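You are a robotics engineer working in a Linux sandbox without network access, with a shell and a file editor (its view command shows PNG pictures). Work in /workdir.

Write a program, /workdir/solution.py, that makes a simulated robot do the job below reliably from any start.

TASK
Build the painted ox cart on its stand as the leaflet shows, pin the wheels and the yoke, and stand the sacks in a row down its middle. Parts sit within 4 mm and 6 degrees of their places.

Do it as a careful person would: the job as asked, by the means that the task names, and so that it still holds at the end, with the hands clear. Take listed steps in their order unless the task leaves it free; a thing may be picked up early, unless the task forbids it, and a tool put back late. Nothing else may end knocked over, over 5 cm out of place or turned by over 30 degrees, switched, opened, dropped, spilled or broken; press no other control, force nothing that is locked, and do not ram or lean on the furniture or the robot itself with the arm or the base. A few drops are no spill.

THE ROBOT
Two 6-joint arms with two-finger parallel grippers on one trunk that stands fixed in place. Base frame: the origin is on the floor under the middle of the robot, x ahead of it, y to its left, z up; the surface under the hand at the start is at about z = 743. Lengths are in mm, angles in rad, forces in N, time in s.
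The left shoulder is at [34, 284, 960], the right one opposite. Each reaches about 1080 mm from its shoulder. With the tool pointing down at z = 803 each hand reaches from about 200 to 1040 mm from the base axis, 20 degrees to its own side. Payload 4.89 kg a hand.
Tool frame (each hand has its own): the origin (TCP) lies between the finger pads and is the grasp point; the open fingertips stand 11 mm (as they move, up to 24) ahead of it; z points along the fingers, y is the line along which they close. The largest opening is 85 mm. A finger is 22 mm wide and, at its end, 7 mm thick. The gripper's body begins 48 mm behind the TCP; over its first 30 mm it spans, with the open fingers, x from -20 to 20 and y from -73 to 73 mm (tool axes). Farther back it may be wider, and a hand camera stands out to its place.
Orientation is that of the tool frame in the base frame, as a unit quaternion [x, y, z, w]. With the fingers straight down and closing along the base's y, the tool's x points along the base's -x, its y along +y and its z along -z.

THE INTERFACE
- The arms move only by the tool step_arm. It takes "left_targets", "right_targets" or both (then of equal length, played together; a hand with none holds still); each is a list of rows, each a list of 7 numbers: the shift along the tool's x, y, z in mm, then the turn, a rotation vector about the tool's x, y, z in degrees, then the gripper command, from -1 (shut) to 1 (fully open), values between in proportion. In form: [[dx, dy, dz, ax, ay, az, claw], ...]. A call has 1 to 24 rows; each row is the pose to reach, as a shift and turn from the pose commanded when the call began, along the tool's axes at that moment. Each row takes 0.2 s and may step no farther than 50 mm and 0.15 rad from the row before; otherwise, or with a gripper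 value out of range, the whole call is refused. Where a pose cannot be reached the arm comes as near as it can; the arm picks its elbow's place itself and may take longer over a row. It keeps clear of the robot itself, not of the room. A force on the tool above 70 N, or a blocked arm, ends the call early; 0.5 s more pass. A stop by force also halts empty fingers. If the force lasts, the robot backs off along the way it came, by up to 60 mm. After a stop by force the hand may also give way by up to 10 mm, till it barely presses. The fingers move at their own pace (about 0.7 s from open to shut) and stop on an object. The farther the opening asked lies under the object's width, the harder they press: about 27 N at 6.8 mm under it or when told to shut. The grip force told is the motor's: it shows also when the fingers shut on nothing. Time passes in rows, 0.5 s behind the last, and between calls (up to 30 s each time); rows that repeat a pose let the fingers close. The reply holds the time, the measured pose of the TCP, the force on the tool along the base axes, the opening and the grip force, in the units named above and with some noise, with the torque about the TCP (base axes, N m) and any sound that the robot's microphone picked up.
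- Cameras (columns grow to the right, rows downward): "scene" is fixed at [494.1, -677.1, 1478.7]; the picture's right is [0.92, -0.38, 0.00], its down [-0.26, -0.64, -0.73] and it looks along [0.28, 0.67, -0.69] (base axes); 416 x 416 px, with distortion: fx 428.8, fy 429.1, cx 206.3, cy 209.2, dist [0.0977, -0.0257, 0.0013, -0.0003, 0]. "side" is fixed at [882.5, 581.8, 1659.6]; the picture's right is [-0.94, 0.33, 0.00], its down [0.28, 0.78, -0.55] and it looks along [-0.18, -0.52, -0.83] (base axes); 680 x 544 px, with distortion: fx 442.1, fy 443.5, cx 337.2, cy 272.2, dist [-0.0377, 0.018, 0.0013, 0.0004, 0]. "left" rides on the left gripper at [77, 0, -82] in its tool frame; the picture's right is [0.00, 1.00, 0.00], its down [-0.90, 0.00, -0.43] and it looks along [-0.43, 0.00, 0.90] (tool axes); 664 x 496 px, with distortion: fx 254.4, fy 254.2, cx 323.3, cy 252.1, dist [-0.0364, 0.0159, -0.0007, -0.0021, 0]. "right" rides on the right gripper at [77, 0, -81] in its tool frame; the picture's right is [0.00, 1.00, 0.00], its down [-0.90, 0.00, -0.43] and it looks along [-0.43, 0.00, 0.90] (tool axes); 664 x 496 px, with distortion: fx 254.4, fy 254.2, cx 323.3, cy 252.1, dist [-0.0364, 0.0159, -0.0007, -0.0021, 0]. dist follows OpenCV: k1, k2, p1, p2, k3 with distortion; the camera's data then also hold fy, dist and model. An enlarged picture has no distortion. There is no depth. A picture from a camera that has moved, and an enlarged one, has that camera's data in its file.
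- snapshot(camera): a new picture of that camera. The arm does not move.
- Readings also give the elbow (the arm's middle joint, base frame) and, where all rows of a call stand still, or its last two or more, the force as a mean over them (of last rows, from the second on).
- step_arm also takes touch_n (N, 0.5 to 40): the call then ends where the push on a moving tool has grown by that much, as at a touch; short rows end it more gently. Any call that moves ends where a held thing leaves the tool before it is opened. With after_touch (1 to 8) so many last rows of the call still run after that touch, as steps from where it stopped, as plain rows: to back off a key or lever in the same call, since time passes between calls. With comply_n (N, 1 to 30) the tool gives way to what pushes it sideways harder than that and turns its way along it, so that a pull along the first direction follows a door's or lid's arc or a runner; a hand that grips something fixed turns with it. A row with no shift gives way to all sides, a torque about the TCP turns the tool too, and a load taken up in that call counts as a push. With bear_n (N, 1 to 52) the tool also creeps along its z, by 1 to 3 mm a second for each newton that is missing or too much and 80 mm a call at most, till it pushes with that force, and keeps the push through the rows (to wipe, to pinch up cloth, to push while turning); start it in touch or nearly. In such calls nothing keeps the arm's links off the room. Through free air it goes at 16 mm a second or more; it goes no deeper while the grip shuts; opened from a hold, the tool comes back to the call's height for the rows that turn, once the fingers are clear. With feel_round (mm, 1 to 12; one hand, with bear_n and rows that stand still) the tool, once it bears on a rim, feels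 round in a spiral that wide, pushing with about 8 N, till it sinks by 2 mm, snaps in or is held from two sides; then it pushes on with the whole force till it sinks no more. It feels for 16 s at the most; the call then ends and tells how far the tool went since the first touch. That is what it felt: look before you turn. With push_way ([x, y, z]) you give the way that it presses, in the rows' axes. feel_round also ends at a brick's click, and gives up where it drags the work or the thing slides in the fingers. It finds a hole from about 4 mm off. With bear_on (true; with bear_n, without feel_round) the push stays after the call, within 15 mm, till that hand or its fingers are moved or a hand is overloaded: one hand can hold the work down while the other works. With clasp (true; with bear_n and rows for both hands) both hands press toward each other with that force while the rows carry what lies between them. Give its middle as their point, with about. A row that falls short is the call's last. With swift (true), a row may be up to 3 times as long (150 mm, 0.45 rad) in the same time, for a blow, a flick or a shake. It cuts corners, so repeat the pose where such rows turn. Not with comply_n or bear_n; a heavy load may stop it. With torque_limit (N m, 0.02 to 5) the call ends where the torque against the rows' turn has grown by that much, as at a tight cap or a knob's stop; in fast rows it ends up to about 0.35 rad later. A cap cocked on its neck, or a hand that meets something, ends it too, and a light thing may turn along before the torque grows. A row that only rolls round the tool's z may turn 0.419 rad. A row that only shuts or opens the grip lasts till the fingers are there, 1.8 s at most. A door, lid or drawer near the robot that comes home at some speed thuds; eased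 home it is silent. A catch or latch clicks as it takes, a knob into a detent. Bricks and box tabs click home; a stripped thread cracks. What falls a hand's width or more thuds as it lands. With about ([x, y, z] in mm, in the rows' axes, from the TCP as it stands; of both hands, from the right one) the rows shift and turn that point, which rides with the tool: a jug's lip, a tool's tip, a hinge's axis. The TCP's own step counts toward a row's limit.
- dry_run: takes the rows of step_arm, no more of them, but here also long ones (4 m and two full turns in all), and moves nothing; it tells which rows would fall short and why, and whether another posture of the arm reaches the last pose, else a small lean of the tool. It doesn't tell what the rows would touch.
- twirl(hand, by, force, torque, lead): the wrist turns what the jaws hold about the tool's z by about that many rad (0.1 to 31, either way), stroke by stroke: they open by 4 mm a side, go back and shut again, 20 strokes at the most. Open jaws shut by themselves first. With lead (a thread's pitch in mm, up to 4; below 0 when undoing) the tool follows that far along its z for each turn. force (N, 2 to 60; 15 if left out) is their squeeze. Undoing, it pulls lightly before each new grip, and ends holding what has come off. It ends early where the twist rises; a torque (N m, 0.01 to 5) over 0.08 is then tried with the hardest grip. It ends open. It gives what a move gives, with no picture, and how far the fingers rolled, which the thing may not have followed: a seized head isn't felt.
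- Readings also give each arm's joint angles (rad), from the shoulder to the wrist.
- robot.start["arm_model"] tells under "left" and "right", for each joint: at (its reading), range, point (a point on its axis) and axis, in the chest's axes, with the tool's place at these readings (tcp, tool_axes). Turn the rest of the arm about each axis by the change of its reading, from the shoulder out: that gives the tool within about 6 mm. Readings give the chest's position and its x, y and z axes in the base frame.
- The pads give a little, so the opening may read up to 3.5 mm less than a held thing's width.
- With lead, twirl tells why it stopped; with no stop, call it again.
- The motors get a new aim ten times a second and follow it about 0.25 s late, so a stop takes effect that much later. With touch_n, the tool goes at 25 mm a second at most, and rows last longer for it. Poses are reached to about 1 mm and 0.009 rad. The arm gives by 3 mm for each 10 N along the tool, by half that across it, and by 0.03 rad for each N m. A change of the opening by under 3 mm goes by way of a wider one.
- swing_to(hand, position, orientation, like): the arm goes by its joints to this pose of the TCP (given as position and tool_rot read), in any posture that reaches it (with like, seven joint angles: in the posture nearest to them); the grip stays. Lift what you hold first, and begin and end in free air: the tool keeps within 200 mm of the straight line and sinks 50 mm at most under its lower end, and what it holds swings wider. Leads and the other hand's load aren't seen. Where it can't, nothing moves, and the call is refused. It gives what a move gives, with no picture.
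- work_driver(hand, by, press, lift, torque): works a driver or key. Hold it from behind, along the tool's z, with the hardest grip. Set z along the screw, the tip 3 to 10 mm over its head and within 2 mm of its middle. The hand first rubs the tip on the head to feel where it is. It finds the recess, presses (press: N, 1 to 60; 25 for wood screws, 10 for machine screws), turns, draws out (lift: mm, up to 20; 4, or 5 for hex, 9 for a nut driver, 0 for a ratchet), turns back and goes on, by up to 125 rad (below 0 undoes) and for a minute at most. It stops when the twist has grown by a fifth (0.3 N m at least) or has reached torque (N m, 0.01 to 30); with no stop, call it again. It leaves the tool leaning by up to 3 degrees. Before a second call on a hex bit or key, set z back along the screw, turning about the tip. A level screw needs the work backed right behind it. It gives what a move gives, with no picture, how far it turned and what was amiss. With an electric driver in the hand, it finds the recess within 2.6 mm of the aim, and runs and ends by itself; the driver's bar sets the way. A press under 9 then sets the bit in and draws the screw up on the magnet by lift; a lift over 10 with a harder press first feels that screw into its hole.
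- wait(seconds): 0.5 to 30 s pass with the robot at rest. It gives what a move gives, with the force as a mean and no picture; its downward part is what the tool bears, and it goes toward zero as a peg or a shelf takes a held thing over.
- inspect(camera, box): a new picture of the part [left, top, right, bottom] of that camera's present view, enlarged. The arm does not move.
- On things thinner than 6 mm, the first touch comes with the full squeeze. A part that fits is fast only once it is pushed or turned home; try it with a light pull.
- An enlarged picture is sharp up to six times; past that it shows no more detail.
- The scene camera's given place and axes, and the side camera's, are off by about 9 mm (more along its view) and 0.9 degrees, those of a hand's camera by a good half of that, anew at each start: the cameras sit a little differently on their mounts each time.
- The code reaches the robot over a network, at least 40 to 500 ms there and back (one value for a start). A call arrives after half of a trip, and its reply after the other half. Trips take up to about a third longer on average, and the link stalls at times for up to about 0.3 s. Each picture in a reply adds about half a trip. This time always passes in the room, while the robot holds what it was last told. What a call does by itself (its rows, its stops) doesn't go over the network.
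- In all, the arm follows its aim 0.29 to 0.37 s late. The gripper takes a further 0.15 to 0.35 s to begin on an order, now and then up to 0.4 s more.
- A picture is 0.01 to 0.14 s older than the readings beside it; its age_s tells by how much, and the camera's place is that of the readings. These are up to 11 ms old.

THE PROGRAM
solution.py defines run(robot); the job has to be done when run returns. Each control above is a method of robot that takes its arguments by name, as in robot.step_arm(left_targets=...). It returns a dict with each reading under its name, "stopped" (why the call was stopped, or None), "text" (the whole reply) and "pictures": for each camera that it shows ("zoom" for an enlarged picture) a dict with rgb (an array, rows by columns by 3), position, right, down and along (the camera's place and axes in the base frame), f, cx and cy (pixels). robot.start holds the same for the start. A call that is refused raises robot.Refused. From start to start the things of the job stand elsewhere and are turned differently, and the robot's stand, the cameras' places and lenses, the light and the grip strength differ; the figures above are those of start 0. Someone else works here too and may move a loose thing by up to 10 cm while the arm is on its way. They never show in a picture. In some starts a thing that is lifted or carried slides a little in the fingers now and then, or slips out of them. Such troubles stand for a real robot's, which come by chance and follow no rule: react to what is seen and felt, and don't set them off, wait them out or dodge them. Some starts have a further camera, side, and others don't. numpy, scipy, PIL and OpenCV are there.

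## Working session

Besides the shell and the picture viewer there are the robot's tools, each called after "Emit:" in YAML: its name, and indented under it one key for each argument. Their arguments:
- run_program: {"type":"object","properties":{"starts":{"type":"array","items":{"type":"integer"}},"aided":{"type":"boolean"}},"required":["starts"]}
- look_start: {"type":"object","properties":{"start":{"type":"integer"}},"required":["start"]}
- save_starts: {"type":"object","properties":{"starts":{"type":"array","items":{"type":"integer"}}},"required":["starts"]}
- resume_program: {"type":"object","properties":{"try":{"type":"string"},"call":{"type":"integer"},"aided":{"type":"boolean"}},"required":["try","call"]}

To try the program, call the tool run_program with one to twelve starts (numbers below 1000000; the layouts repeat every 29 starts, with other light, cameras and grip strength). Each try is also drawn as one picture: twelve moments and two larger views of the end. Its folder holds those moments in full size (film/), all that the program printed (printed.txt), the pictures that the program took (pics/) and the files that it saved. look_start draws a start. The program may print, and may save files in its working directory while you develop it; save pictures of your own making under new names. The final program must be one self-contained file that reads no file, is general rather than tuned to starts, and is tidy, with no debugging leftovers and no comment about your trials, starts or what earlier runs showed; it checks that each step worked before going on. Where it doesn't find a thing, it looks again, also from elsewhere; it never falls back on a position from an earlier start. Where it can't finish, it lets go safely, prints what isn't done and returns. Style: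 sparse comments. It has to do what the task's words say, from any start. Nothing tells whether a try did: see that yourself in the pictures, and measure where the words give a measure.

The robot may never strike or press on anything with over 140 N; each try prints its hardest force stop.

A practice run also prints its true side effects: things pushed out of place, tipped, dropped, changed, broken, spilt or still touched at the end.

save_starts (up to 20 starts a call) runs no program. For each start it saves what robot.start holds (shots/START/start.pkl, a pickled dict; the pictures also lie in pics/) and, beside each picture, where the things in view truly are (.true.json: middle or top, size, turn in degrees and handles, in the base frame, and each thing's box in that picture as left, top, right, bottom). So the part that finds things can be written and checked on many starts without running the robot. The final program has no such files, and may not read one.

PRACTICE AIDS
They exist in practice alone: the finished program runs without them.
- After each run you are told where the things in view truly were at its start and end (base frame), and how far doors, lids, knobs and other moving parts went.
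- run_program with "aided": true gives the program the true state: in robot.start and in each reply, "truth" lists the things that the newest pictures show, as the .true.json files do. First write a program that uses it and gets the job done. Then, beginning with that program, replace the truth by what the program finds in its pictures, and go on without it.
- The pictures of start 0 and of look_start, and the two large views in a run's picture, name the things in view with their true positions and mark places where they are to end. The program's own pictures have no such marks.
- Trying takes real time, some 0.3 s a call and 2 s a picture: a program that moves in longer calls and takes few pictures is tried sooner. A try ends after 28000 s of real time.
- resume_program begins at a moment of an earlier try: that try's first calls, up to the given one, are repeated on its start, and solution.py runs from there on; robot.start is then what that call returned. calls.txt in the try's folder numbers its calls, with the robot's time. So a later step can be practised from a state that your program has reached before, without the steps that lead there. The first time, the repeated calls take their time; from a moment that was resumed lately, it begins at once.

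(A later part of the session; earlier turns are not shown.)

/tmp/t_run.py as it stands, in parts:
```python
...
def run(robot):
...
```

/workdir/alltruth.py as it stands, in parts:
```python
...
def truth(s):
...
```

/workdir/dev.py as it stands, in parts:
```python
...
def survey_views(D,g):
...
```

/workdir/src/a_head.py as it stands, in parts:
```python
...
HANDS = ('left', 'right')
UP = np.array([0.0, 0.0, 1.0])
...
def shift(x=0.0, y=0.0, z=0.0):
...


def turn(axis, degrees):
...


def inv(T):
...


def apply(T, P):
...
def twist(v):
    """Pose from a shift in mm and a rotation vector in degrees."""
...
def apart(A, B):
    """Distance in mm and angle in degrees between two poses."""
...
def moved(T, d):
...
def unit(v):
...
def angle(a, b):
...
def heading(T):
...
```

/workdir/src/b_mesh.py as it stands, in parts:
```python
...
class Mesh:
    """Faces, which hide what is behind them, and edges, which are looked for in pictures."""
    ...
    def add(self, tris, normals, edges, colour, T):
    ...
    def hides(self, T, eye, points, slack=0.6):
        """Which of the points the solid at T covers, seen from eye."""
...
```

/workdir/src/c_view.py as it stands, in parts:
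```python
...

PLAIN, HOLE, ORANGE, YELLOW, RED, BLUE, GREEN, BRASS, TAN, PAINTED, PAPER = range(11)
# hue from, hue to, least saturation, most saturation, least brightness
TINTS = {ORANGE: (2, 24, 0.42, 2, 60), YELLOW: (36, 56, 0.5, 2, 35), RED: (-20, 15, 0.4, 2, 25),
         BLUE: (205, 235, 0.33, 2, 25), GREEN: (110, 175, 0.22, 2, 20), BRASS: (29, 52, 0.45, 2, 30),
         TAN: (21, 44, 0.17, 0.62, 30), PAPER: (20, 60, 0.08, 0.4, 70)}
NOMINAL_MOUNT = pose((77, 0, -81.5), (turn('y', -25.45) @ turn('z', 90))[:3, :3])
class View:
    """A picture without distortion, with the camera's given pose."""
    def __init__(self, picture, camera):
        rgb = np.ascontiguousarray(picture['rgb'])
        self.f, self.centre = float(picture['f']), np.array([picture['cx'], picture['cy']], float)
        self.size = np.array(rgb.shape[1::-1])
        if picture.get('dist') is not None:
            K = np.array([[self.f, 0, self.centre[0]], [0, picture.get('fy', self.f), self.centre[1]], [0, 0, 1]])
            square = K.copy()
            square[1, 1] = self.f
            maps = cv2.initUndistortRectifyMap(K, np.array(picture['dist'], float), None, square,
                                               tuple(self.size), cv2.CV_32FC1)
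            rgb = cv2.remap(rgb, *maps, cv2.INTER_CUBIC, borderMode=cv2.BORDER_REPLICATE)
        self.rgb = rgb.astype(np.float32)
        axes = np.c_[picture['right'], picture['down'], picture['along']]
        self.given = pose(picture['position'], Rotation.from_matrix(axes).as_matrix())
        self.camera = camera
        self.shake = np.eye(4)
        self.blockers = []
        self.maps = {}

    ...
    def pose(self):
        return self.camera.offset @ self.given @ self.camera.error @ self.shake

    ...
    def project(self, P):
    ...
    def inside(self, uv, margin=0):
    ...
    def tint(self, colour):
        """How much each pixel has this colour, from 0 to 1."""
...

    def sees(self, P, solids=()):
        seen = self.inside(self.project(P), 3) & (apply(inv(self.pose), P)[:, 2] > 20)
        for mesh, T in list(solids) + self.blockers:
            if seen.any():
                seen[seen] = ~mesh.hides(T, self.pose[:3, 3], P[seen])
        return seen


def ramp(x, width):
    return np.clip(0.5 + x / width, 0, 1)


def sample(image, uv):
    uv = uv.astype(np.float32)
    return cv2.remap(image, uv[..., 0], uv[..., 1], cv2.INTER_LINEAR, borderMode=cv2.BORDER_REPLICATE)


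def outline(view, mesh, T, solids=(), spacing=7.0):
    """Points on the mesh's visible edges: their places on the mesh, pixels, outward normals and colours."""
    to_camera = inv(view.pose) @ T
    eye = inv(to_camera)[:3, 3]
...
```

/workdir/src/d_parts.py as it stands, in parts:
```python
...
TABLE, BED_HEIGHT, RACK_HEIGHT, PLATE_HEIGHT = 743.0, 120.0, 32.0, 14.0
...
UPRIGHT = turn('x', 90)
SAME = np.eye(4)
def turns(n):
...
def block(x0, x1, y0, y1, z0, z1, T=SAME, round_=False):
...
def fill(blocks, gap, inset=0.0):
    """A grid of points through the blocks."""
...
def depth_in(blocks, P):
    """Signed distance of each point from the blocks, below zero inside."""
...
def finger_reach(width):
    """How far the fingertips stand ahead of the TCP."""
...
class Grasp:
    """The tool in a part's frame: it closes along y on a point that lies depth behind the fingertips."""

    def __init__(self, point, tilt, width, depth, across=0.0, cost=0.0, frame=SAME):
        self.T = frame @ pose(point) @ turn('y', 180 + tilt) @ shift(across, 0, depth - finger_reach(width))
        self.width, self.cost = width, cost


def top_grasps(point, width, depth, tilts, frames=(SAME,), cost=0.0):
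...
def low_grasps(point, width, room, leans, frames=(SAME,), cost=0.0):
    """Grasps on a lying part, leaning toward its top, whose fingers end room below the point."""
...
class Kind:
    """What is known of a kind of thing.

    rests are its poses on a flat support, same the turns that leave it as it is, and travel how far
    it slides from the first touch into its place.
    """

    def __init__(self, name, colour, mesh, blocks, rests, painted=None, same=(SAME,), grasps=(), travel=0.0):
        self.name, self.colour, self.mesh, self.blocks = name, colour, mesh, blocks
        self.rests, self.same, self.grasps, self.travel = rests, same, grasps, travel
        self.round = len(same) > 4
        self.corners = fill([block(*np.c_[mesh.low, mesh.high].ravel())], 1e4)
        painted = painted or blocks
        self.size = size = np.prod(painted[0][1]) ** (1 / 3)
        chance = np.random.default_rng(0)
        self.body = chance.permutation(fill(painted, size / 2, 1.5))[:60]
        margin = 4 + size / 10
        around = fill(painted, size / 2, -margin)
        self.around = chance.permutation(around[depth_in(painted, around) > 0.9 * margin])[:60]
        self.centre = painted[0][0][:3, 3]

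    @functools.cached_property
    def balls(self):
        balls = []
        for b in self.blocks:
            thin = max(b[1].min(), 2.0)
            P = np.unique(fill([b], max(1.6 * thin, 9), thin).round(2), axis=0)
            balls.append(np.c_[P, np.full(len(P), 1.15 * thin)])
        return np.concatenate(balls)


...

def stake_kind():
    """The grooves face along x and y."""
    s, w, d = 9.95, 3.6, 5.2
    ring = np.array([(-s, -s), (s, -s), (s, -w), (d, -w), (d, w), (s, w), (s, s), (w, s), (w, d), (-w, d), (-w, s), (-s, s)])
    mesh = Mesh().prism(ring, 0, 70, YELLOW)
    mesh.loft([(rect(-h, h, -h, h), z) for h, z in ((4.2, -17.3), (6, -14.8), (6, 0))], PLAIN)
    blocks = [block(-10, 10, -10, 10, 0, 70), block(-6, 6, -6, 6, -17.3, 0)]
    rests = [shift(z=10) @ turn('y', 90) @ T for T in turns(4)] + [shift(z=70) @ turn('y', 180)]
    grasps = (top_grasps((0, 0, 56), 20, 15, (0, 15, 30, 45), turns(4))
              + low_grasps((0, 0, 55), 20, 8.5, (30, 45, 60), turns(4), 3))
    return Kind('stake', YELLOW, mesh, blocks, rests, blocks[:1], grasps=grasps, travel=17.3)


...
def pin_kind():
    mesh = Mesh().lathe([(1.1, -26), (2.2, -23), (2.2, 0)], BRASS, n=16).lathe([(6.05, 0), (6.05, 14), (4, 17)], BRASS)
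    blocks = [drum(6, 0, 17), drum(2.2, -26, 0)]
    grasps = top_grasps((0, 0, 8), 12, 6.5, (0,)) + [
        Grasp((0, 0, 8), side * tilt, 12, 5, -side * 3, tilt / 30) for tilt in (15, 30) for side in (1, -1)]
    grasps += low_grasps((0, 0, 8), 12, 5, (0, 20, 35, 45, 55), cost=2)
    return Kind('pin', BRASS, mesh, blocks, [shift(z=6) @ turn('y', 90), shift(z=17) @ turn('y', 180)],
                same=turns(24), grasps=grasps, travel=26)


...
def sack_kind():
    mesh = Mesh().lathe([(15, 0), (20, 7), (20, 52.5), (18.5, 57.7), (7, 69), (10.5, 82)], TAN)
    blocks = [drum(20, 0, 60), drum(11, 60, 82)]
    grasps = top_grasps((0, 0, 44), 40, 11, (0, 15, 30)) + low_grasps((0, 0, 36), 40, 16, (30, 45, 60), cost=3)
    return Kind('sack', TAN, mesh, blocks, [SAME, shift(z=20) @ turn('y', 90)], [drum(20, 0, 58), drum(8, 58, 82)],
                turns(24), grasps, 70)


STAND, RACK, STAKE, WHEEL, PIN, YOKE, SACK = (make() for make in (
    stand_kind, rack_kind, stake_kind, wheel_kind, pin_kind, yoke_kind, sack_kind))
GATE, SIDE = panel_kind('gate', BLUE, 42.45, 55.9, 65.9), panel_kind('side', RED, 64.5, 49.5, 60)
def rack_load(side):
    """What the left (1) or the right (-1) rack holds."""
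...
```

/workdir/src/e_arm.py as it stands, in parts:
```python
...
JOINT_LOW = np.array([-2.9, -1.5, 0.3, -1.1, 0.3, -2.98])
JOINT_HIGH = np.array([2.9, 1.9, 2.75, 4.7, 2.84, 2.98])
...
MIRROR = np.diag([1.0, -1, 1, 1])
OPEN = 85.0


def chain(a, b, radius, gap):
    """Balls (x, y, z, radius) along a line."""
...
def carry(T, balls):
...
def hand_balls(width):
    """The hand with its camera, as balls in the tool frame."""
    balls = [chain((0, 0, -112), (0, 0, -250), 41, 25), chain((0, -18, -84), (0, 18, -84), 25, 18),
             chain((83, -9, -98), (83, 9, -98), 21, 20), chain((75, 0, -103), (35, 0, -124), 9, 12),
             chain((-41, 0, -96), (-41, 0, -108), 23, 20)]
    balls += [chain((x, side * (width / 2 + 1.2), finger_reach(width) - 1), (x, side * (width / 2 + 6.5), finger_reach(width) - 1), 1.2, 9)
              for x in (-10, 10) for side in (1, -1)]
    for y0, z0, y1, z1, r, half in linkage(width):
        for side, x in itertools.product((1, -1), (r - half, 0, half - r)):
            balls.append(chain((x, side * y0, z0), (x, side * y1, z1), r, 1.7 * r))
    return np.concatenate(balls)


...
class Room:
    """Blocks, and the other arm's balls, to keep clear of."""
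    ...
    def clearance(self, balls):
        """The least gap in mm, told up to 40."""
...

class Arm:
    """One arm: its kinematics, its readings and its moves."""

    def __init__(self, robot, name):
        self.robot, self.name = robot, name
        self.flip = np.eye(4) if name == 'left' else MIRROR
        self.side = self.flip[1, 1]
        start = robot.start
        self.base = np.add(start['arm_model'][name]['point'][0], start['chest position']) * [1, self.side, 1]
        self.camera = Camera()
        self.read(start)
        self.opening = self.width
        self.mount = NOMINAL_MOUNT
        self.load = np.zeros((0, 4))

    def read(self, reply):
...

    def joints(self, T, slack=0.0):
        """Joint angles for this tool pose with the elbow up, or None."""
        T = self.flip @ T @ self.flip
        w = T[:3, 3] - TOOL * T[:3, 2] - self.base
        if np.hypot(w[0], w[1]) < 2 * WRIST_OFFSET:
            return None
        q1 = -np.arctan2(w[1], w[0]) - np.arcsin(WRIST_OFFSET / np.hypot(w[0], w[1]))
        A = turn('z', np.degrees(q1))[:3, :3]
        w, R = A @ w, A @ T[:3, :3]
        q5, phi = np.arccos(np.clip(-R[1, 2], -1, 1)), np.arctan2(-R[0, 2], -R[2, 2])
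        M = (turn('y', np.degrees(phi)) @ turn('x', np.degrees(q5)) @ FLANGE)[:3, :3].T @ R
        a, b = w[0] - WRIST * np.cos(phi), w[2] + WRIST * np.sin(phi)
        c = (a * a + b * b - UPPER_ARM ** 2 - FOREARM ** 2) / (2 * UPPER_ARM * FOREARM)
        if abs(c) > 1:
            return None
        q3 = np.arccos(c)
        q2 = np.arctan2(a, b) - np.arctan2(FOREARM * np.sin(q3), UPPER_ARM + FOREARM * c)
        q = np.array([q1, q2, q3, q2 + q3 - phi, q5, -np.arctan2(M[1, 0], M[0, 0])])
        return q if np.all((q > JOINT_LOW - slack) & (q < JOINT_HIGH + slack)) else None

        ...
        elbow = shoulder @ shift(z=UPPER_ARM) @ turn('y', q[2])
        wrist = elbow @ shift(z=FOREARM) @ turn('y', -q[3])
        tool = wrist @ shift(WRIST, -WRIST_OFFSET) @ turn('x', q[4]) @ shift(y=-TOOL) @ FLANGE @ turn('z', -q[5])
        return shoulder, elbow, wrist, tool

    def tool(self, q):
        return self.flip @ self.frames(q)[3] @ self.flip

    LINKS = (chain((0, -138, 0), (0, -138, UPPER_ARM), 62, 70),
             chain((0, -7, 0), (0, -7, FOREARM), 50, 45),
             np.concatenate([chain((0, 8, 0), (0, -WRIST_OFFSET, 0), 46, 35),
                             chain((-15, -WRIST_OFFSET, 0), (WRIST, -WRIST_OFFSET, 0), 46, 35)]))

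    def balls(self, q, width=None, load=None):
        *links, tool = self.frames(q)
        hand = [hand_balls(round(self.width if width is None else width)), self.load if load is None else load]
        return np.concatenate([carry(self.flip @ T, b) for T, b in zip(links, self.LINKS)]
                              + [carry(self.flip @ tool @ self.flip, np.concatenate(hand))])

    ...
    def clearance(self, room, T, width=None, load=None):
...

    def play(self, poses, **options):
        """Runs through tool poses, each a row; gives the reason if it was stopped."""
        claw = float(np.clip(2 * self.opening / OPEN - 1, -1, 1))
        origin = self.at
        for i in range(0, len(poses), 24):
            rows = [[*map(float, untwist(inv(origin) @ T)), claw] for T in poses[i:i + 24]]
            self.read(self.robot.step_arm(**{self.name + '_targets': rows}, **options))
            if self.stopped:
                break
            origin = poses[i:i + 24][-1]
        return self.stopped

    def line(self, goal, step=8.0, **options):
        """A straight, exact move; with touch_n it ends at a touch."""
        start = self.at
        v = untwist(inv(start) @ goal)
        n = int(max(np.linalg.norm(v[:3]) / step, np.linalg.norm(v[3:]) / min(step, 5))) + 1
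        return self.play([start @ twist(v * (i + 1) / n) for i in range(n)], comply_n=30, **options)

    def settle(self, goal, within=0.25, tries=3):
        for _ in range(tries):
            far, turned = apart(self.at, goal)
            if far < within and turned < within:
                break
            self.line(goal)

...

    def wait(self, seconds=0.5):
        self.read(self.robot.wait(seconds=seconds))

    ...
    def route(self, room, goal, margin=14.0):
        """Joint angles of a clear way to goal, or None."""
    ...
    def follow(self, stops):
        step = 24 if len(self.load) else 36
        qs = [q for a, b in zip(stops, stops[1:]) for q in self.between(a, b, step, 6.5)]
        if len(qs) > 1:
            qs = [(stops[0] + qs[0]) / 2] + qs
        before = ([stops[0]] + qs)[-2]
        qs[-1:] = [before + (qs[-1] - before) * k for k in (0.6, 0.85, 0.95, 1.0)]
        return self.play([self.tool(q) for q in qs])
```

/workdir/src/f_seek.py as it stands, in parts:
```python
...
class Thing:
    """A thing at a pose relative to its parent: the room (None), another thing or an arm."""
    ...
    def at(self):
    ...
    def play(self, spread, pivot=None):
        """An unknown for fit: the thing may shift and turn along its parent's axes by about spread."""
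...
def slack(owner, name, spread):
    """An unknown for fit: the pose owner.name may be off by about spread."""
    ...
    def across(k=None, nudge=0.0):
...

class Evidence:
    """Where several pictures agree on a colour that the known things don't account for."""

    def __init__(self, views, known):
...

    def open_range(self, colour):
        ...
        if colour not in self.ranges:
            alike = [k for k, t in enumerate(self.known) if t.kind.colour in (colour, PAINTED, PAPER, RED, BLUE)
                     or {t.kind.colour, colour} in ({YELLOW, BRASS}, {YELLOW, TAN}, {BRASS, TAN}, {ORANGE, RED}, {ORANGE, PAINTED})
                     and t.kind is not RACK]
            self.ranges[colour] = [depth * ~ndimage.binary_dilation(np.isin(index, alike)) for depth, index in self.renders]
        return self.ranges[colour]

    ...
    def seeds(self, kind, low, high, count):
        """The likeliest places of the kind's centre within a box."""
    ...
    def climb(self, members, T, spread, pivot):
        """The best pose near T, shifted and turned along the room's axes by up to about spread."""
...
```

View /tmp/m9.png

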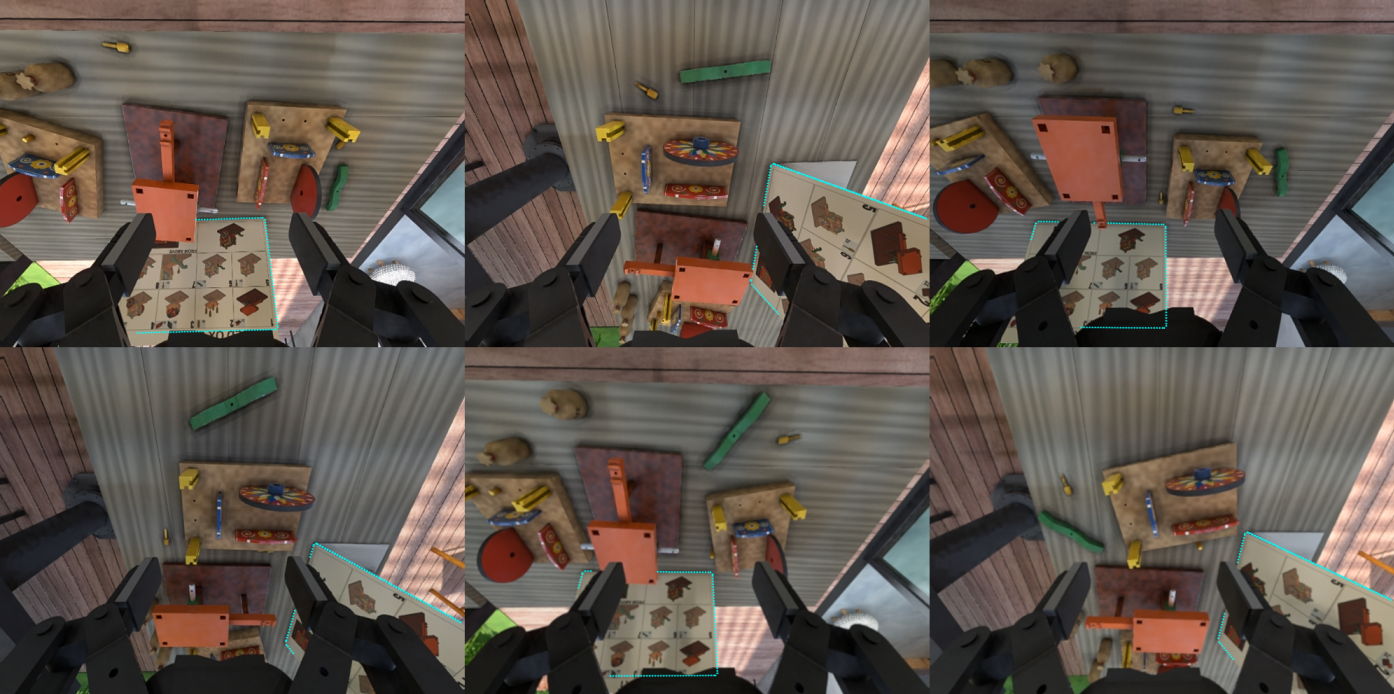

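```bash
cd /workdir && ./py - <<'E'
p='/workdir/src/c_view.py';s=open(p).read()
s=s.replace("        self.shake = np.eye(4)\n","").replace(" @ self.camera.error @ self.shake"," @ self.camera.error")
s=s.replace("TAN, PAINTED, PAPER = range(11)","TAN, JUTE, PAINTED, PAPER = range(12)")
s=s.replace("BRASS: (29, 52, 0.45, 2, 30),","BRASS: (33, 52, 0.43, 2, 30),").replace("TAN: (21, 44, 0.17, 0.62, 30), PAPER: (20, 60, 0.08, 0.4, 70)}","TAN: (20, 37, 0.18, 0.62, 30), JUTE: (26, 42, 0.2, 0.56, 30), PAPER: (26, 55, 0.1, 0.36, 70)}")
a=s.index("    def sees(");b=s.index("def ramp(")
s=s[:a]+'''    def sees(self, P, solids=()):
        seen = self.inside(self.project(P), 3) & (apply(inv(self.pose), P)[:, 2] > 20)
        seen[seen] = in_sight(self.pose[:3, 3], P[seen], [*solids, *self.blockers])
        return seen


def in_sight(eye, P, solids):
    """Which of the points none of the (mesh, pose) solids hides from eye."""
    seen = np.ones(len(P), bool)
    if len(P) and solids:
        middles = np.array([T[:3, :3] @ mesh.middle + T[:3, 3] for mesh, T in solids]) - eye
        along = np.clip(middles @ unit(P - eye).T, 0, np.linalg.norm(P - eye, axis=1))
        gaps = (middles ** 2).sum(1) - (2 * along * (middles @ unit(P - eye).T) - along ** 2).max(1)
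        for (mesh, T), gap in zip(solids, gaps):
            if gap < mesh.radius ** 2 and seen.any():
                seen[seen] = ~mesh.hides(T, eye, P[seen])
    return seen


'''+s[b:]
open(p,'w').write(s)

p='/workdir/src/d_parts.py';s=open(p).read()
s=s.replace("""    def __init__(self, point, tilt, width, depth, across=0.0, cost=0.0, frame=SAME):
        self.T = frame @ pose(point) @ turn('y', 180 + tilt) @ shift(across, 0, depth - finger_reach(width))
        self.width, self.cost = width, cost
""","""    def __init__(self, point, tilt, width, depth, across=0.0, cost=0.0, frame=SAME):
        self.T = frame @ pose(point) @ turn('y', 180 + tilt) @ shift(across, 0, depth - finger_reach(width))
        self.point, self.width, self.cost = apply(frame, point), width, cost
        self.mounts = frame[2, 2] > 0.9
""")
s=s.replace("""    rests are its poses on a flat support, same the turns that leave it as it is, and travel how far
    it slides from the first touch into its place.
""","""    rests are its poses on a flat support, same the turns that leave it as it is, travel how far it
    slides from the first touch into its place, and drops how far above that place it may be let go.
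""").replace("grasps=(), travel=0.0):","grasps=(), travel=0.0, drops=(0,)):").replace("self.rests, self.same, self.grasps, self.travel = rests, same, grasps, travel","self.rests, self.same, self.travel, self.drops = rests, same, travel, drops\n        self.grasps = sorted(grasps, key=lambda grasp: grasp.cost)")
s=s.replace("""    grasps += low_grasps((0, 0, 8), 12, 5, (0, 20, 35, 45, 55), cost=2)
""","""    grasps += low_grasps((0, 0, 8), 12, 5, (0, 20, 35, 45, 55), cost=2)
    grasps += [Grasp((0, 0, 0), 0, 43, 5, across, 4, shift(z=-4.5) @ UPRIGHT) for across in (0, -5, 5)]
""").replace("same=turns(24), grasps=grasps, travel=26)","same=turns(24), grasps=grasps, travel=26, drops=(0, 5, 10))")
s=s.replace("(7, 69), (10.5, 82)], TAN)","(7, 69), (10.5, 82)], JUTE)").replace("Kind('sack', TAN,","Kind('sack', JUTE,")
s=s.replace("""def stake_kind():""","""def leaflet_kind():
    lean = turn('y', 28.7)
    blocks = [block(0, 4, -210, 210, 0, 320, lean), block(20, 190, -210, 210, 0, 30)]
    kind = Kind('leaflet', PAPER, Mesh().box(0, 2, -210, 210, 0, 320, PAPER, lean), blocks, [SAME], blocks[:1])
    rim = lambda d: apply(lean, [(0, y, z) for y in np.linspace(-210 - d, 210 + d, 15) for z in np.linspace(-d, 200, 9)
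                                 if z == -d or abs(y) > 209 + d])
    kind.body, kind.around = rim(-8), rim(10)
    return kind


def stake_kind():""")
s=s.replace("STAND, RACK, STAKE, WHEEL, PIN, YOKE, SACK = (make() for make in (\n    stand_kind, rack_kind, stake_kind,","STAND, RACK, LEAFLET, STAKE, WHEEL, PIN, YOKE, SACK = (make() for make in (\n    stand_kind, rack_kind, leaflet_kind, stake_kind,")
open(p,'w').write(s)

p='/workdir/src/f_seek.py';s=open(p).read()
a=s.index("            alike = [");b=s.index("            self.ranges[colour] =")
s=s[:a]+"""            alike = [k for k, t in enumerate(self.known) if t.kind.colour in ALIKE.get(colour, ()) + (colour, *MOTLEY)]
"""+s[b:]
s=s.replace("class Evidence:","""MOTLEY = (PAINTED, PAPER, RED, BLUE)
ALIKE = {YELLOW: (BRASS,), BRASS: (YELLOW, JUTE), JUTE: (TAN, YELLOW, BRASS), RED: (ORANGE,),
         PAINTED: (ORANGE, YELLOW, GREEN, BRASS), PAPER: (TAN, JUTE)}


class Evidence:""")
s=s.rstrip()+'''

    def tumbled(self, kind, seed, count=3):
        """Poses (score, pose) of a part that is turned any way with its centre near seed."""
        poses = np.tile(SAME, (400, 1, 1))
        poses[:, :3, :3] = Rotation.random(len(poses), random_state=0).as_matrix()
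        poses[:, :3, 3] = seed - poses[:, :3, :3] @ kind.centre
        order = list(np.argsort(-self.score([(kind, SAME)], poses)))
        best = []
        while len(best) < count:
            best.append(poses[order[0]])
            order = [i for i in order if kind.apart(poses[i], best[-1])[1] > 50]
        spread = np.r_[np.full(3, 0.3 * kind.size + 2), np.full(3, 14)]
        return [self.climb([(kind, SAME)], T, spread, kind.centre) for T in best]


'''
open(p,'w').write(s)
p='/workdir/src/d_parts.py';s=open(p).read()
s=s.replace("""    @functools.cached_property
    def balls(self):""","""    def apart(self, A, B):
        \"\"\"Distance in mm and angle in degrees between two poses, but for turns that make no difference.\"\"\"
        turned = angle(A[:3, 2], B[:3, 2]) if self.round else min(apart(A @ S, B)[1] for S in self.same)
        return np.linalg.norm(apply(A, self.centre) - apply(B, self.centre)), turned

    def squared(self, T):
        \"\"\"The same pose, with a round part's y level.\"\"\"
        if not self.round or abs(T[2, 2]) > 0.995:
            return T
        y = unit(np.cross(T[:3, 2], UP))
        return pose(T[:3, 3], np.c_[np.cross(y, T[:3, 2]), y, T[:3, 2]])

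    @functools.cached_property
    def balls(self):""")
open(p,'w').write(s)

p='/workdir/src/e_arm.py';s=open(p).read()
s=s.replace("""        self.mount = NOMINAL_MOUNT
        self.load = np.zeros((0, 4))
""","""        self.bias = SAME
        self.held = None
""")
s=s.replace("hand = [hand_balls(round(self.width if width is None else width)), self.load if load is None else load]",
"""if load is None:
            load = carry(self.held.local, self.held.kind.balls) if self.held else NO_LOAD
        hand = [hand_balls(round(max(self.width, self.opening) if width is None else width)), load]""")
s=s.replace("OPEN = 85.0\n","OPEN = 85.0\nNO_LOAD = np.zeros((0, 4))\n")
s=s.replace("step = 24 if len(self.load) else 36","self.camera.offset = self.bias\n        step = 24 if self.held else 36")
s=s.replace("""    def joints(self, T, slack=0.0):""","""    def play(self, spread=(0.6, 0.6, 0.6, 0.25, 0.25, 0.25)):
        \"\"\"An unknown for fit: the hand may be off its readings by about spread.\"\"\"
        frame = pose(self.sensed[:3, 3])
        return lambda x: setattr(self.camera, 'offset', self.bias @ frame @ twist(x) @ inv(frame)), spread

    def joints(self, T, slack=0.0):""")
s=s.replace("    def play(self, poses, **options):","    def run(self, poses, **options):").replace("self.play([","self.run([")
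a=s.index("    def settle(");b=s.index("    def wait(")
s=s[:a]+'''    def settle(self, goal, point, within=0.3, tries=3):
        """Shifts the tool till a point that rides with it is where goal has it."""
        for _ in range(tries):
            miss = apply(goal, point) - apply(self.at, point)
            if np.linalg.norm(miss) < within:
                break
            self.line(moved(self.at, miss))

    def grip(self, opening):
        self.opening = opening
        self.run([self.at] * 2)

'''+s[b:]
s=s.replace("""class Arm:
""","""class Mishap(Exception):
    \"\"\"A step went wrong and has to be begun again.\"\"\"


class Arm:
""")
s=s.replace("""            if self.stopped:
                break
            origin""","""            if self.stopped:
                if 'as much as was asked' not in self.stopped:
                    raise Mishap(f'{self.name} arm: {self.stopped}')
                break
            origin""").replace('gives the reason if it was stopped."""','true if it ended at a touch."""').replace("        return self.stopped\n","        return bool(self.stopped)\n")
s=s.replace("chain((0, 0, -112), (0, 0, -250), 41, 25)","chain((0, 0, -112), (0, 0, -250), 44, 25)").replace("(83, 9, -98), 21, 20)","(83, 9, -98), 27, 20)").replace("(-41, 0, -108), 23, 20)","(-41, 0, -108), 25, 20)")
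s=s.replace("UPPER_ARM), 62, 70)","UPPER_ARM), 66, 70)").replace("FOREARM), 50, 45)","FOREARM), 54, 45)").replace(", 46, 35)",", 52, 35)")
open(p,'w').write(s)
E
cat > src/g_cell.py <<'E'
# ---------------------------------------------------------------- looking round

TABLE_BLOCK = block(480, 1300, -1500, 1500, TABLE - 60, TABLE)
WORK_LOW, WORK_HIGH = np.array([490, -660, TABLE]), np.array([1060, 660, TABLE + 60])
FINE = (4, 2, 1, 0.5, 0.3)
SLIDING = (3, 3, 0.01, 0.01, 0.01, 1)


def tool_down(p, yaw=0.0, pitch=0.0):
    return pose(p) @ turn('z', yaw) @ turn('y', 180 - pitch)


def looking(eye, target, roll):
    """The tool's pose when its camera has the target in view, clear of the fingers."""
    z = unit(target - eye)
    down = unit(UP - z * z[2])
    return pose(eye, np.c_[np.cross(down, z), down, z]) @ turn('z', roll) @ turn('x', -12) @ inv(NOMINAL_MOUNT)


def strain(q):
    """A cost for postures near full stretch or near a joint's end."""
    return 4 * max(0.75 - q[2], 0) + 3 * np.maximum(0.3 - np.minimum(q - JOINT_LOW, JOINT_HIGH - q), 0).sum()


class Cell:
    """The arms, the things on the table, and the means to see and get round them."""

    def __init__(self, robot):
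        self.robot = robot
        self.arms = [Arm(robot, name) for name in HANDS]
        self.things, self.stand = [], None
        self.unseen = [block(480, 1300, -900, 900, TABLE, TABLE + 160), block(960, 1300, -500, 500, TABLE, TABLE + 320)]

    def other(self, arm):
        return self.arms[arm is self.arms[0]]

    def room(self, arm=None, without=()):
        """What is in the way; with an arm given, the other arm too."""
        fixed = [t for t in self.things if t not in without and t.parent not in self.arms]
        other = arm and self.other(arm)
        return Room([TABLE_BLOCK, *self.unseen, *(b for t in fixed for b in t.blocks())], other and other.balls(other.q))

    def go(self, arm, goal):
        stops = arm.route(self.room(arm), goal)
        if stops is None and self.park(self.other(arm)):
            stops = arm.route(self.room(arm), goal)
        if stops is None:
            raise Mishap(f'no clear way for the {arm.name} arm')
        arm.follow(stops)
        if apart(arm.at, goal)[0] > 10:
            raise Mishap(f'the {arm.name} arm fell short')

    def park(self, arm):
        home = tool_down((520, 500 * arm.side, 1060), 0, 10)
        stops = apart(arm.at, home)[0] > 20 and arm.route(self.room(arm), home)
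        if stops:
            arm.follow(stops)
        return bool(stops)

    def look(self, arm, P=None, margin=12.0):
        """A picture from the arm's camera, enlarged to the points P."""
        if P is None:
            picture = self.robot.snapshot(camera=arm.name)['pictures'][arm.name]
        else:
            lens = self.robot.start['pictures'][arm.name]
            size = np.array(lens['rgb'].shape[1::-1])
            local = apply(inv(arm.at @ NOMINAL_MOUNT @ arm.camera.error), P)
            depth = np.maximum(local[:, 2:], 30)
            uv = lens['f'] * local[:, :2] / depth + (lens['cx'], lens['cy'])
            pad = lens['f'] * margin / depth
            low, high = np.clip((uv - pad).min(0), 0, size), np.clip((uv + pad).max(0), 0, size)
            extent = size * np.clip(((high - low) / size).max(), 1 / 6, 1)
            corner = np.clip((low + high - extent) / 2, 0, size - extent)
            box = [int(k) for k in (*corner, *(corner + extent))]
            picture = self.robot.inspect(camera=arm.name, box=box)['pictures']['zoom']
        view = View(picture, arm.camera)
        view.blockers = [solid for each in self.arms for solid in each.solids()]
        return view

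    def viewpoints(self, arm, P, without=(), across=(), beside=None, ranges=(230, 310)):
        """Tool poses (cost, pose) that show the points P well and from another side than the eyes across."""
        centre, q_now, other = P.mean(0), arm.q, self.other(arm)
        options = []
        for azimuth, height, far in itertools.product(range(0, 360, 20), (20, 35, 50, 65, 80), ranges):
            ray = (turn('z', azimuth) @ turn('y', -height))[:3, 0]
            cost = far / 150 + sum(4 * (ray @ unit(eye - centre)) ** 2 for eye in across) + (not across) * (80 - height) / 30
            for roll in (0, 90, 180, 270):
                T = looking(centre + far * ray, centre, roll)
                q = arm.joints(T)
                if q is not None:
                    options.append((cost + strain(q) + 0.15 * np.abs(q - q_now).sum(), tuple(centre + far * ray), T))
        room = self.room()
        solids = [(t.kind.mesh, t.at) for t in self.things if t not in without]
        if beside is not None:
            room.balls = np.concatenate([other.balls(other.joints(T, 1.0)) for T in beside])
            solids += other.solids()
        hidden = functools.lru_cache(None)(lambda eye: 1 - in_sight(np.array(eye), P, solids).mean())
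        best = []
        for cost, eye, T in sorted(options, key=lambda option: option[0]):
            if len(best) >= 4 and cost > best[3][0]:
                break
            if arm.clearance(room, T) > 22:
                best = sorted(best + [(cost + 9 * hidden(eye), T)], key=lambda option: option[0])
        return best[:4]

    def view_from(self, arms, P, **wishes):
        """Takes one of the arms to where it sees the points P; gives that arm, or None."""
        options = [(cost, arm, T) for arm in arms for cost, T in self.viewpoints(arm, P, **wishes)]
        for _, arm, T in sorted(options, key=lambda option: option[0]):
            stops = arm.route(self.room(arm), T)
            if stops is None and not self.other(arm).held and self.park(self.other(arm)):
                stops = arm.route(self.room(arm), T)
            if stops:
                arm.follow(stops)
                return arm
        return None

    def views_of(self, P, count=2, margin=12.0, without=(), ranges=(230, 310)):
        """Pictures of the points P from different sides."""
        views = []
        for _ in range(count):
            free = [arm for arm in self.arms if not arm.held]
            arm = self.view_from(free, P, without=without, across=[v.pose[:3, 3] for v in views], ranges=ranges)
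            if arm:
                if not in_sight((arm.at @ NOMINAL_MOUNT)[:3, 3], P, self.other(arm).solids()).all():
                    self.park(self.other(arm))
                views.append(self.look(arm, P, margin))
        return views

    def sweep(self, again=0):
        """Pictures of the whole table; each further sweep takes them from other places."""
        views = []
        dx, dy = ((0, 0), (-60, -70), (40, 80))[again % 3]
        for arm in self.arms:
            self.park(self.other(arm))
            for x, y, yaw, pitch in ((640, 130, 0, 10), (790, 130, -150, -5), (800, 330, -90, 0), (620, 450, 0, 10)):
                T = tool_down((x + dx, (y + dy) * arm.side, 1050), yaw * arm.side, pitch)
                stops = arm.route(self.room(arm), T)
                if stops:
                    arm.follow(stops)
                    views.append(self.look(arm))
        return views

    def fit(self, views, things, unknowns, reaches=FINE):
        return fit(views, things, unknowns, [t for t in self.things if t not in things], reaches)

    def riders(self, thing):
        return [t for t in self.things if t.parent is thing]

    def balance(self, views):
        """Takes each camera's colour cast from the grey of the table."""
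        grid = fill([block(560, 950, -500, 500, TABLE, TABLE)], 12)
        for arm in self.arms:
            rgb = np.concatenate([sample(v.rgb, v.project(grid)[None])[0][v.sees(grid)] for v in views if v.camera is arm.camera])
            rgb = rgb[rgb.mean(1) > 40]
            rgb /= rgb.mean(1, keepdims=True)
            white = np.ones(3)
            for within in (0.25, 0.12, 0.06, 0.04):
                white = np.median(rgb[np.abs(rgb - white).max(1) < within], 0)
            arm.camera.white = white.astype(np.float32)

    def find_large(self, views, members, low, high):
        """The last of the members, with the others on it, if the first lies in the box; else None."""
        evidence = Evidence(views, self.things)
        kind = members[-1][0]
        options = [option for seed in evidence.seeds(members[0][0], low, high, 3)
                   for option in evidence.resting(members, kind.rests[0], seed, TABLE)]
        best = []
        for score, T in sorted(options, key=lambda option: -option[0])[:2]:
            thing = Thing(kind, T)
            group = [thing] + [Thing(k, local, thing) for k, local in members[:-1]]
            support = self.fit(views, group, [thing.play((15, 15, 0.01, 0.01, 0.01, 5))], (24, 16, 10, 6, 4))
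            best.append((score + np.mean(support), group))
        quality, group = max(best, key=lambda option: option[0], default=(0, None))
        return group if quality > 0.6 else None

    def find_furniture(self, views):
        """Finds the stand, the racks and the leaflet, and from them how the cameras sit on the hands."""
        self.things = []
        level = lambda y0, y1, z0, z1: ((WORK_LOW[0], y0, TABLE + z0), (WORK_HIGH[0] + 120, y1, TABLE + z1))
        for members, box in (([(STAND, SAME)], level(-400, 400, 90, 130)),
                             (rack_load(1) + [(RACK, SAME)], level(0, 660, 35, 75)),
                             (rack_load(-1) + [(RACK, SAME)], level(-660, 0, 35, 75)),
                             ([(LEAFLET, SAME)], level(-500, 500, 110, 170))):
            group = self.find_large(views, members, *box)
            if group is None:
                return False
            self.things += group
        self.stand = self.things[0]
        for arm in self.arms:
            arm.camera.error = arm.camera.offset = arm.bias = SAME
        unknowns = [t.play((6, 6, 0.2, 0.02, 0.02, 2) if t.parent is None else (0.6, 0.6, 0.2, 0.3, 0.3, 0.5)) for t in self.things]
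        unknowns += [slack(arm.camera, 'error', (4, 4, 8, 0.6, 0.6, 0.6)) for arm in self.arms]
        unknowns.append(slack(self.arms[1].camera, 'offset', (1, 1, 1, 0.02, 0.02, 0.02)))
        support = self.fit(views, self.things, unknowns, (10, 6, 4, 2, 1.5))
        self.arms[1].bias = self.arms[1].camera.offset
        return min(s for s, t in zip(support, self.things) if t.kind in (STAND, RACK)) > 0.6

    def levels(self, p):
        """Heights of the flat tops at or beside a point."""
        tops = {TABLE}
        for thing in self.things:
            for T, half, _ in thing.blocks() if thing.kind in (STAND, RACK) else ():
                if half[:2].min() > 30 and np.all(np.abs(apply(inv(T), p)[:2]) < half[:2] + 8):
                    tops.add(T[2, 3] + half[2])
        return tops

    def search(self, kind, views, low, high, count=1):
        """Up to count parts of a kind, not yet known, with their centres in the box; the likeliest first."""
        evidence = Evidence(views, self.things)
        found = []
        for seed in evidence.seeds(kind, low, high, count + 3):
            options = [(score + 0.08, T, True) for level in self.levels(seed) for rest in [*kind.rests, SAME]
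                       if abs(level + apply(rest, kind.centre)[2] - seed[2]) < 8 + 1.5 * kind.size
                       for score, T in evidence.resting([(kind, SAME)], rest, seed, level)]
            options += [(score, T, False) for score, T in evidence.tumbled(kind, seed)]
            options.sort(key=lambda option: -option[0])
            near = sorted(views, key=lambda v: -v.sees(seed[None])[0] * v.f / np.linalg.norm(v.pose[:3, 3] - seed))[:4]
            tried = []
            for score, T, resting in options[:6]:
                if score > max(0.15, 0.7 * options[0][0]):
                    part = Thing(kind, T)
                    spread = (4, 4, 0.6, 0.8, 0.8, 8) if resting else (4, 4, 4, 8, 8, 8)
                    support, = self.fit(near, [part], [part.play(spread)], (6, 4, 2, 1, 0.7))
                    sunk = max(0, TABLE - 1.5 - apply(part.at, kind.mesh.tris)[..., 2].min())
                    match = evidence.score([(kind, SAME)], part.at[None])[0]
                    tried.append((support + 0.5 * match + 0.06 * resting - 0.05 * sunk, match, part))
            quality, match, part = max(tried, key=lambda option: option[0], default=(0, 0, None))
            if quality > 0.55 and match > 0.12:
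                part.local = kind.squared(part.local)
                found.append((quality, part))
        parts = []
        for _, part in sorted(found, key=lambda option: -option[0]):
            if all(depth_in(p.blocks(), apply(part.at, kind.body)).min() > -1 for p in parts):
                parts.append(part)
        return parts[:count]

    def survey(self):
        views = []
        for again in range(3):
            views += self.sweep(again)
            self.balance(views)
            if self.stand is None or self.unseen:
                if not self.find_furniture(views):
                    continue
                self.unseen = []
            for kind, count in ((YOKE, 1), (SACK, 3), (PIN, 3)):
                missing = count - sum(t.kind is kind for t in self.things)
                if missing:
                    self.things += self.search(kind, views, WORK_LOW, WORK_HIGH, missing)
            if sum(t.kind in (YOKE, SACK, PIN) for t in self.things) == 7:
                return


E
cat > /tmp/v6.py <<'E'
from dev import *; load('abcdefg'); import cv2; from alltruth import truth
g=globals();OUT={}
NAME={'ox yoke':YOKE,'brass pin':PIN,'little coffee sack':SACK}
for s in map(int,sys.argv[1:]):
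    A,V=survey_views(f'runs/010_start{s}',g);t0=time.time()
    class R: start=pickle.load(open(f'shots/{s}/start.pkl','rb'))
    c=Cell(R);c.arms=list(A.values());c.balance(V);ok=c.find_furniture(V);t1=time.time()
    if not ok: print(s,'FAIL',len(c.things));continue
    tr=truth(s);m=f"{s} stand {apply(c.stand.at,(-55,0,-60))-[t for t in tr if t['name']=='cart stand'][0]['centre']} leaflet {c.things[-1].at[:3,3]} {heading(c.things[-1].at):.0f}"
    for kind,n in((YOKE,1),(SACK,3),(PIN,3)):
        P=c.search(kind,V,WORK_LOW,WORK_HIGH,n);c.things+=P;m+=f'\n   {kind.name} {len(P)}'
        for t in tr:
            if NAME.get(t['name']) is kind and P:
                p=min(P,key=lambda p:np.linalg.norm(p.centre-t['centre']))
                ax=(turn('z',t['yaw']-90)@turn('y',-t['tilt']))[:3,2] if kind is PIN else UP
                m+=f" {apply(p.at,kind.mesh.middle)-t['centre']} {angle(p.at[:3,2],ax):.0f}"
    print(m,round(t1-t0,1),round(time.time()-t1,1))
    OUT[s]=[(t.kind.name,t.at) for t in c.things]
pickle.dump(OUT,open('/tmp/sv2.pkl','wb'))
E
./py /tmp/v6.py 0 1 2 3 5 7 11 12 20 21
```

```text
0 FAIL 13
1 FAIL 13Traceback (most recent call last):
  File "/tmp/v6.py", line 11, in <module>
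    P=c.search(kind,V,WORK_LOW,WORK_HIGH,n);c.things+=P;m+=f'\n   {kind.name} {len(P)}'
  File "/workdir/src/g_cell.py", line 218, in search
    near = sorted(views, key=lambda v: -v.sees(seed[None])[0] * v.f / np.linalg.norm(v.pose[:3, 3] - seed))[:4]
           ~~~~~~^^^^^^^^^^^^^^^^^^^^^^^^^^^^^^^^^^^^^^^^^^^^^^^^^^^^^^^^^^^^^^^^^^^^^^^^^^^^^^^^^^^^^^^^^^
  File "/workdir/src/g_cell.py", line 218, in <lambda>
    near = sorted(views, key=lambda v: -v.sees(seed[None])[0] * v.f / np.linalg.norm(v.pose[:3, 3] - seed))[:4]
                                       ^^^^^^^^^^^^^^^^^^^^^^
TypeError: The numpy boolean negative, the `-` operator, is not supported, use the `~` operator or the logical_not function instead.
```

```bash
cd /workdir && sed -i 's/key=lambda v: -v.sees(seed\[None\])\[0\] \* v.f/key=lambda v: -v.f * v.sees(seed[None])[0]/' src/g_cell.py && cat > /tmp/v7.py <<'E'
from dev import *; load('abcdefg'); import cv2
g=globals()
for s,x,y,yaw in ((0,994.4,48.4,2.15),(20,1014.7,-43.6,-2.3),(21,1016,-2.8,-.8),(12,1008,-78,-1),(3,972,58,5)):
    A,V=survey_views(f'runs/010_start{s}',g)
    class R: start=pickle.load(open(f'shots/{s}/start.pkl','rb'))
    c=Cell(R);c.arms=list(A.values());c.balance(V);ok=c.find_furniture(V)
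    c.things=c.things[:13]
    T=shift(x,y,743)@turn('z',yaw);E=Evidence(V,c.things)
    o=[]
    for v in V:
        P=apply(T,LEAFLET.body);ok=v.sees(P,[(t.kind.mesh,t.at) for t in c.things]);v.tint(PAPER)
        if ok.any(): o.append(np.stack([sample(v.maps[k],v.project(P[ok])[None])[0] for k in('hue','sat','value')],1))
    print(s,np.percentile(np.concatenate(o),[15,50,85],axis=0).T.ravel(),E.score([(LEAFLET,SAME)],T[None]),E.level(PAPER,apply(T,LEAFLET.body)).mean(),E.seeds(LEAFLET,(490,-500,853),(1180,500,913),3).ravel(),apply(T,LEAFLET.centre))
    th=Thing(LEAFLET,T);print(c.fit(V,[th],[th.play((15, 15, 0.01, 0.01, 0.01, 5))], (24, 16, 10, 6, 4)),th.at[:3,3])
E
./py /tmp/v7.py
```

```text
0 [ 19.8   28.8   36.43   0.06   0.1    0.17 113.83 136.16 153.4 ] [0.21] 0.21624705 [1072.73  218.25  880.1  1099.84  -66.34  880.1   666.18 -283.17  880.1 ] [1072.93   51.35  882.38]
[np.float64(0.643286528410735)] [997.34  45.27 743.  ]
20 [ 37.63  42.55  57.35   0.05   0.09   0.14  96.31 119.04 142.02] [0.34] 0.34546196 [1113.39 -201.86  893.66 1140.49   96.29  880.1   652.62 -228.96  880.1 ] [1093.23  -46.75  882.38]
[np.float64(0.7481178736577839)] [1014.25  -43.63  743.  ]
21 [ 19.5   33.5   40.06   0.08   0.13   0.2  110.42 134.42 160.7 ] [0.38] 0.38924155 [1099.84 -161.2   880.1   679.73 -283.17  880.1   801.69  340.22  880.1 ] [1094.58   -3.9   882.38]
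[np.float64(0.6085027058919271)] [1018.16   -5.8   743.  ]
12 [ 36.4   43.31  55.48   0.05   0.08   0.11 102.56 127.95 171.18] [0.23] 0.24555746 [1086.29 -228.96  893.66 1113.39   69.18  880.1   679.73 -323.82  866.55] [1086.58  -79.37  882.38]
[np.float64(0.6121910724443259)] [1009.41  -80.34  743.  ]
3 [ 15.19  28.2   37.79   0.07   0.11   0.18  63.71 165.21 176.49] [0.26] 0.2850573 [1086.29  -39.23  893.66 1045.63  231.81  880.1   706.83  299.57  880.1 ] [1050.29   64.85  882.38]
[np.float64(0.7433470969976381)] [964.52  57.84 743.  ]
```

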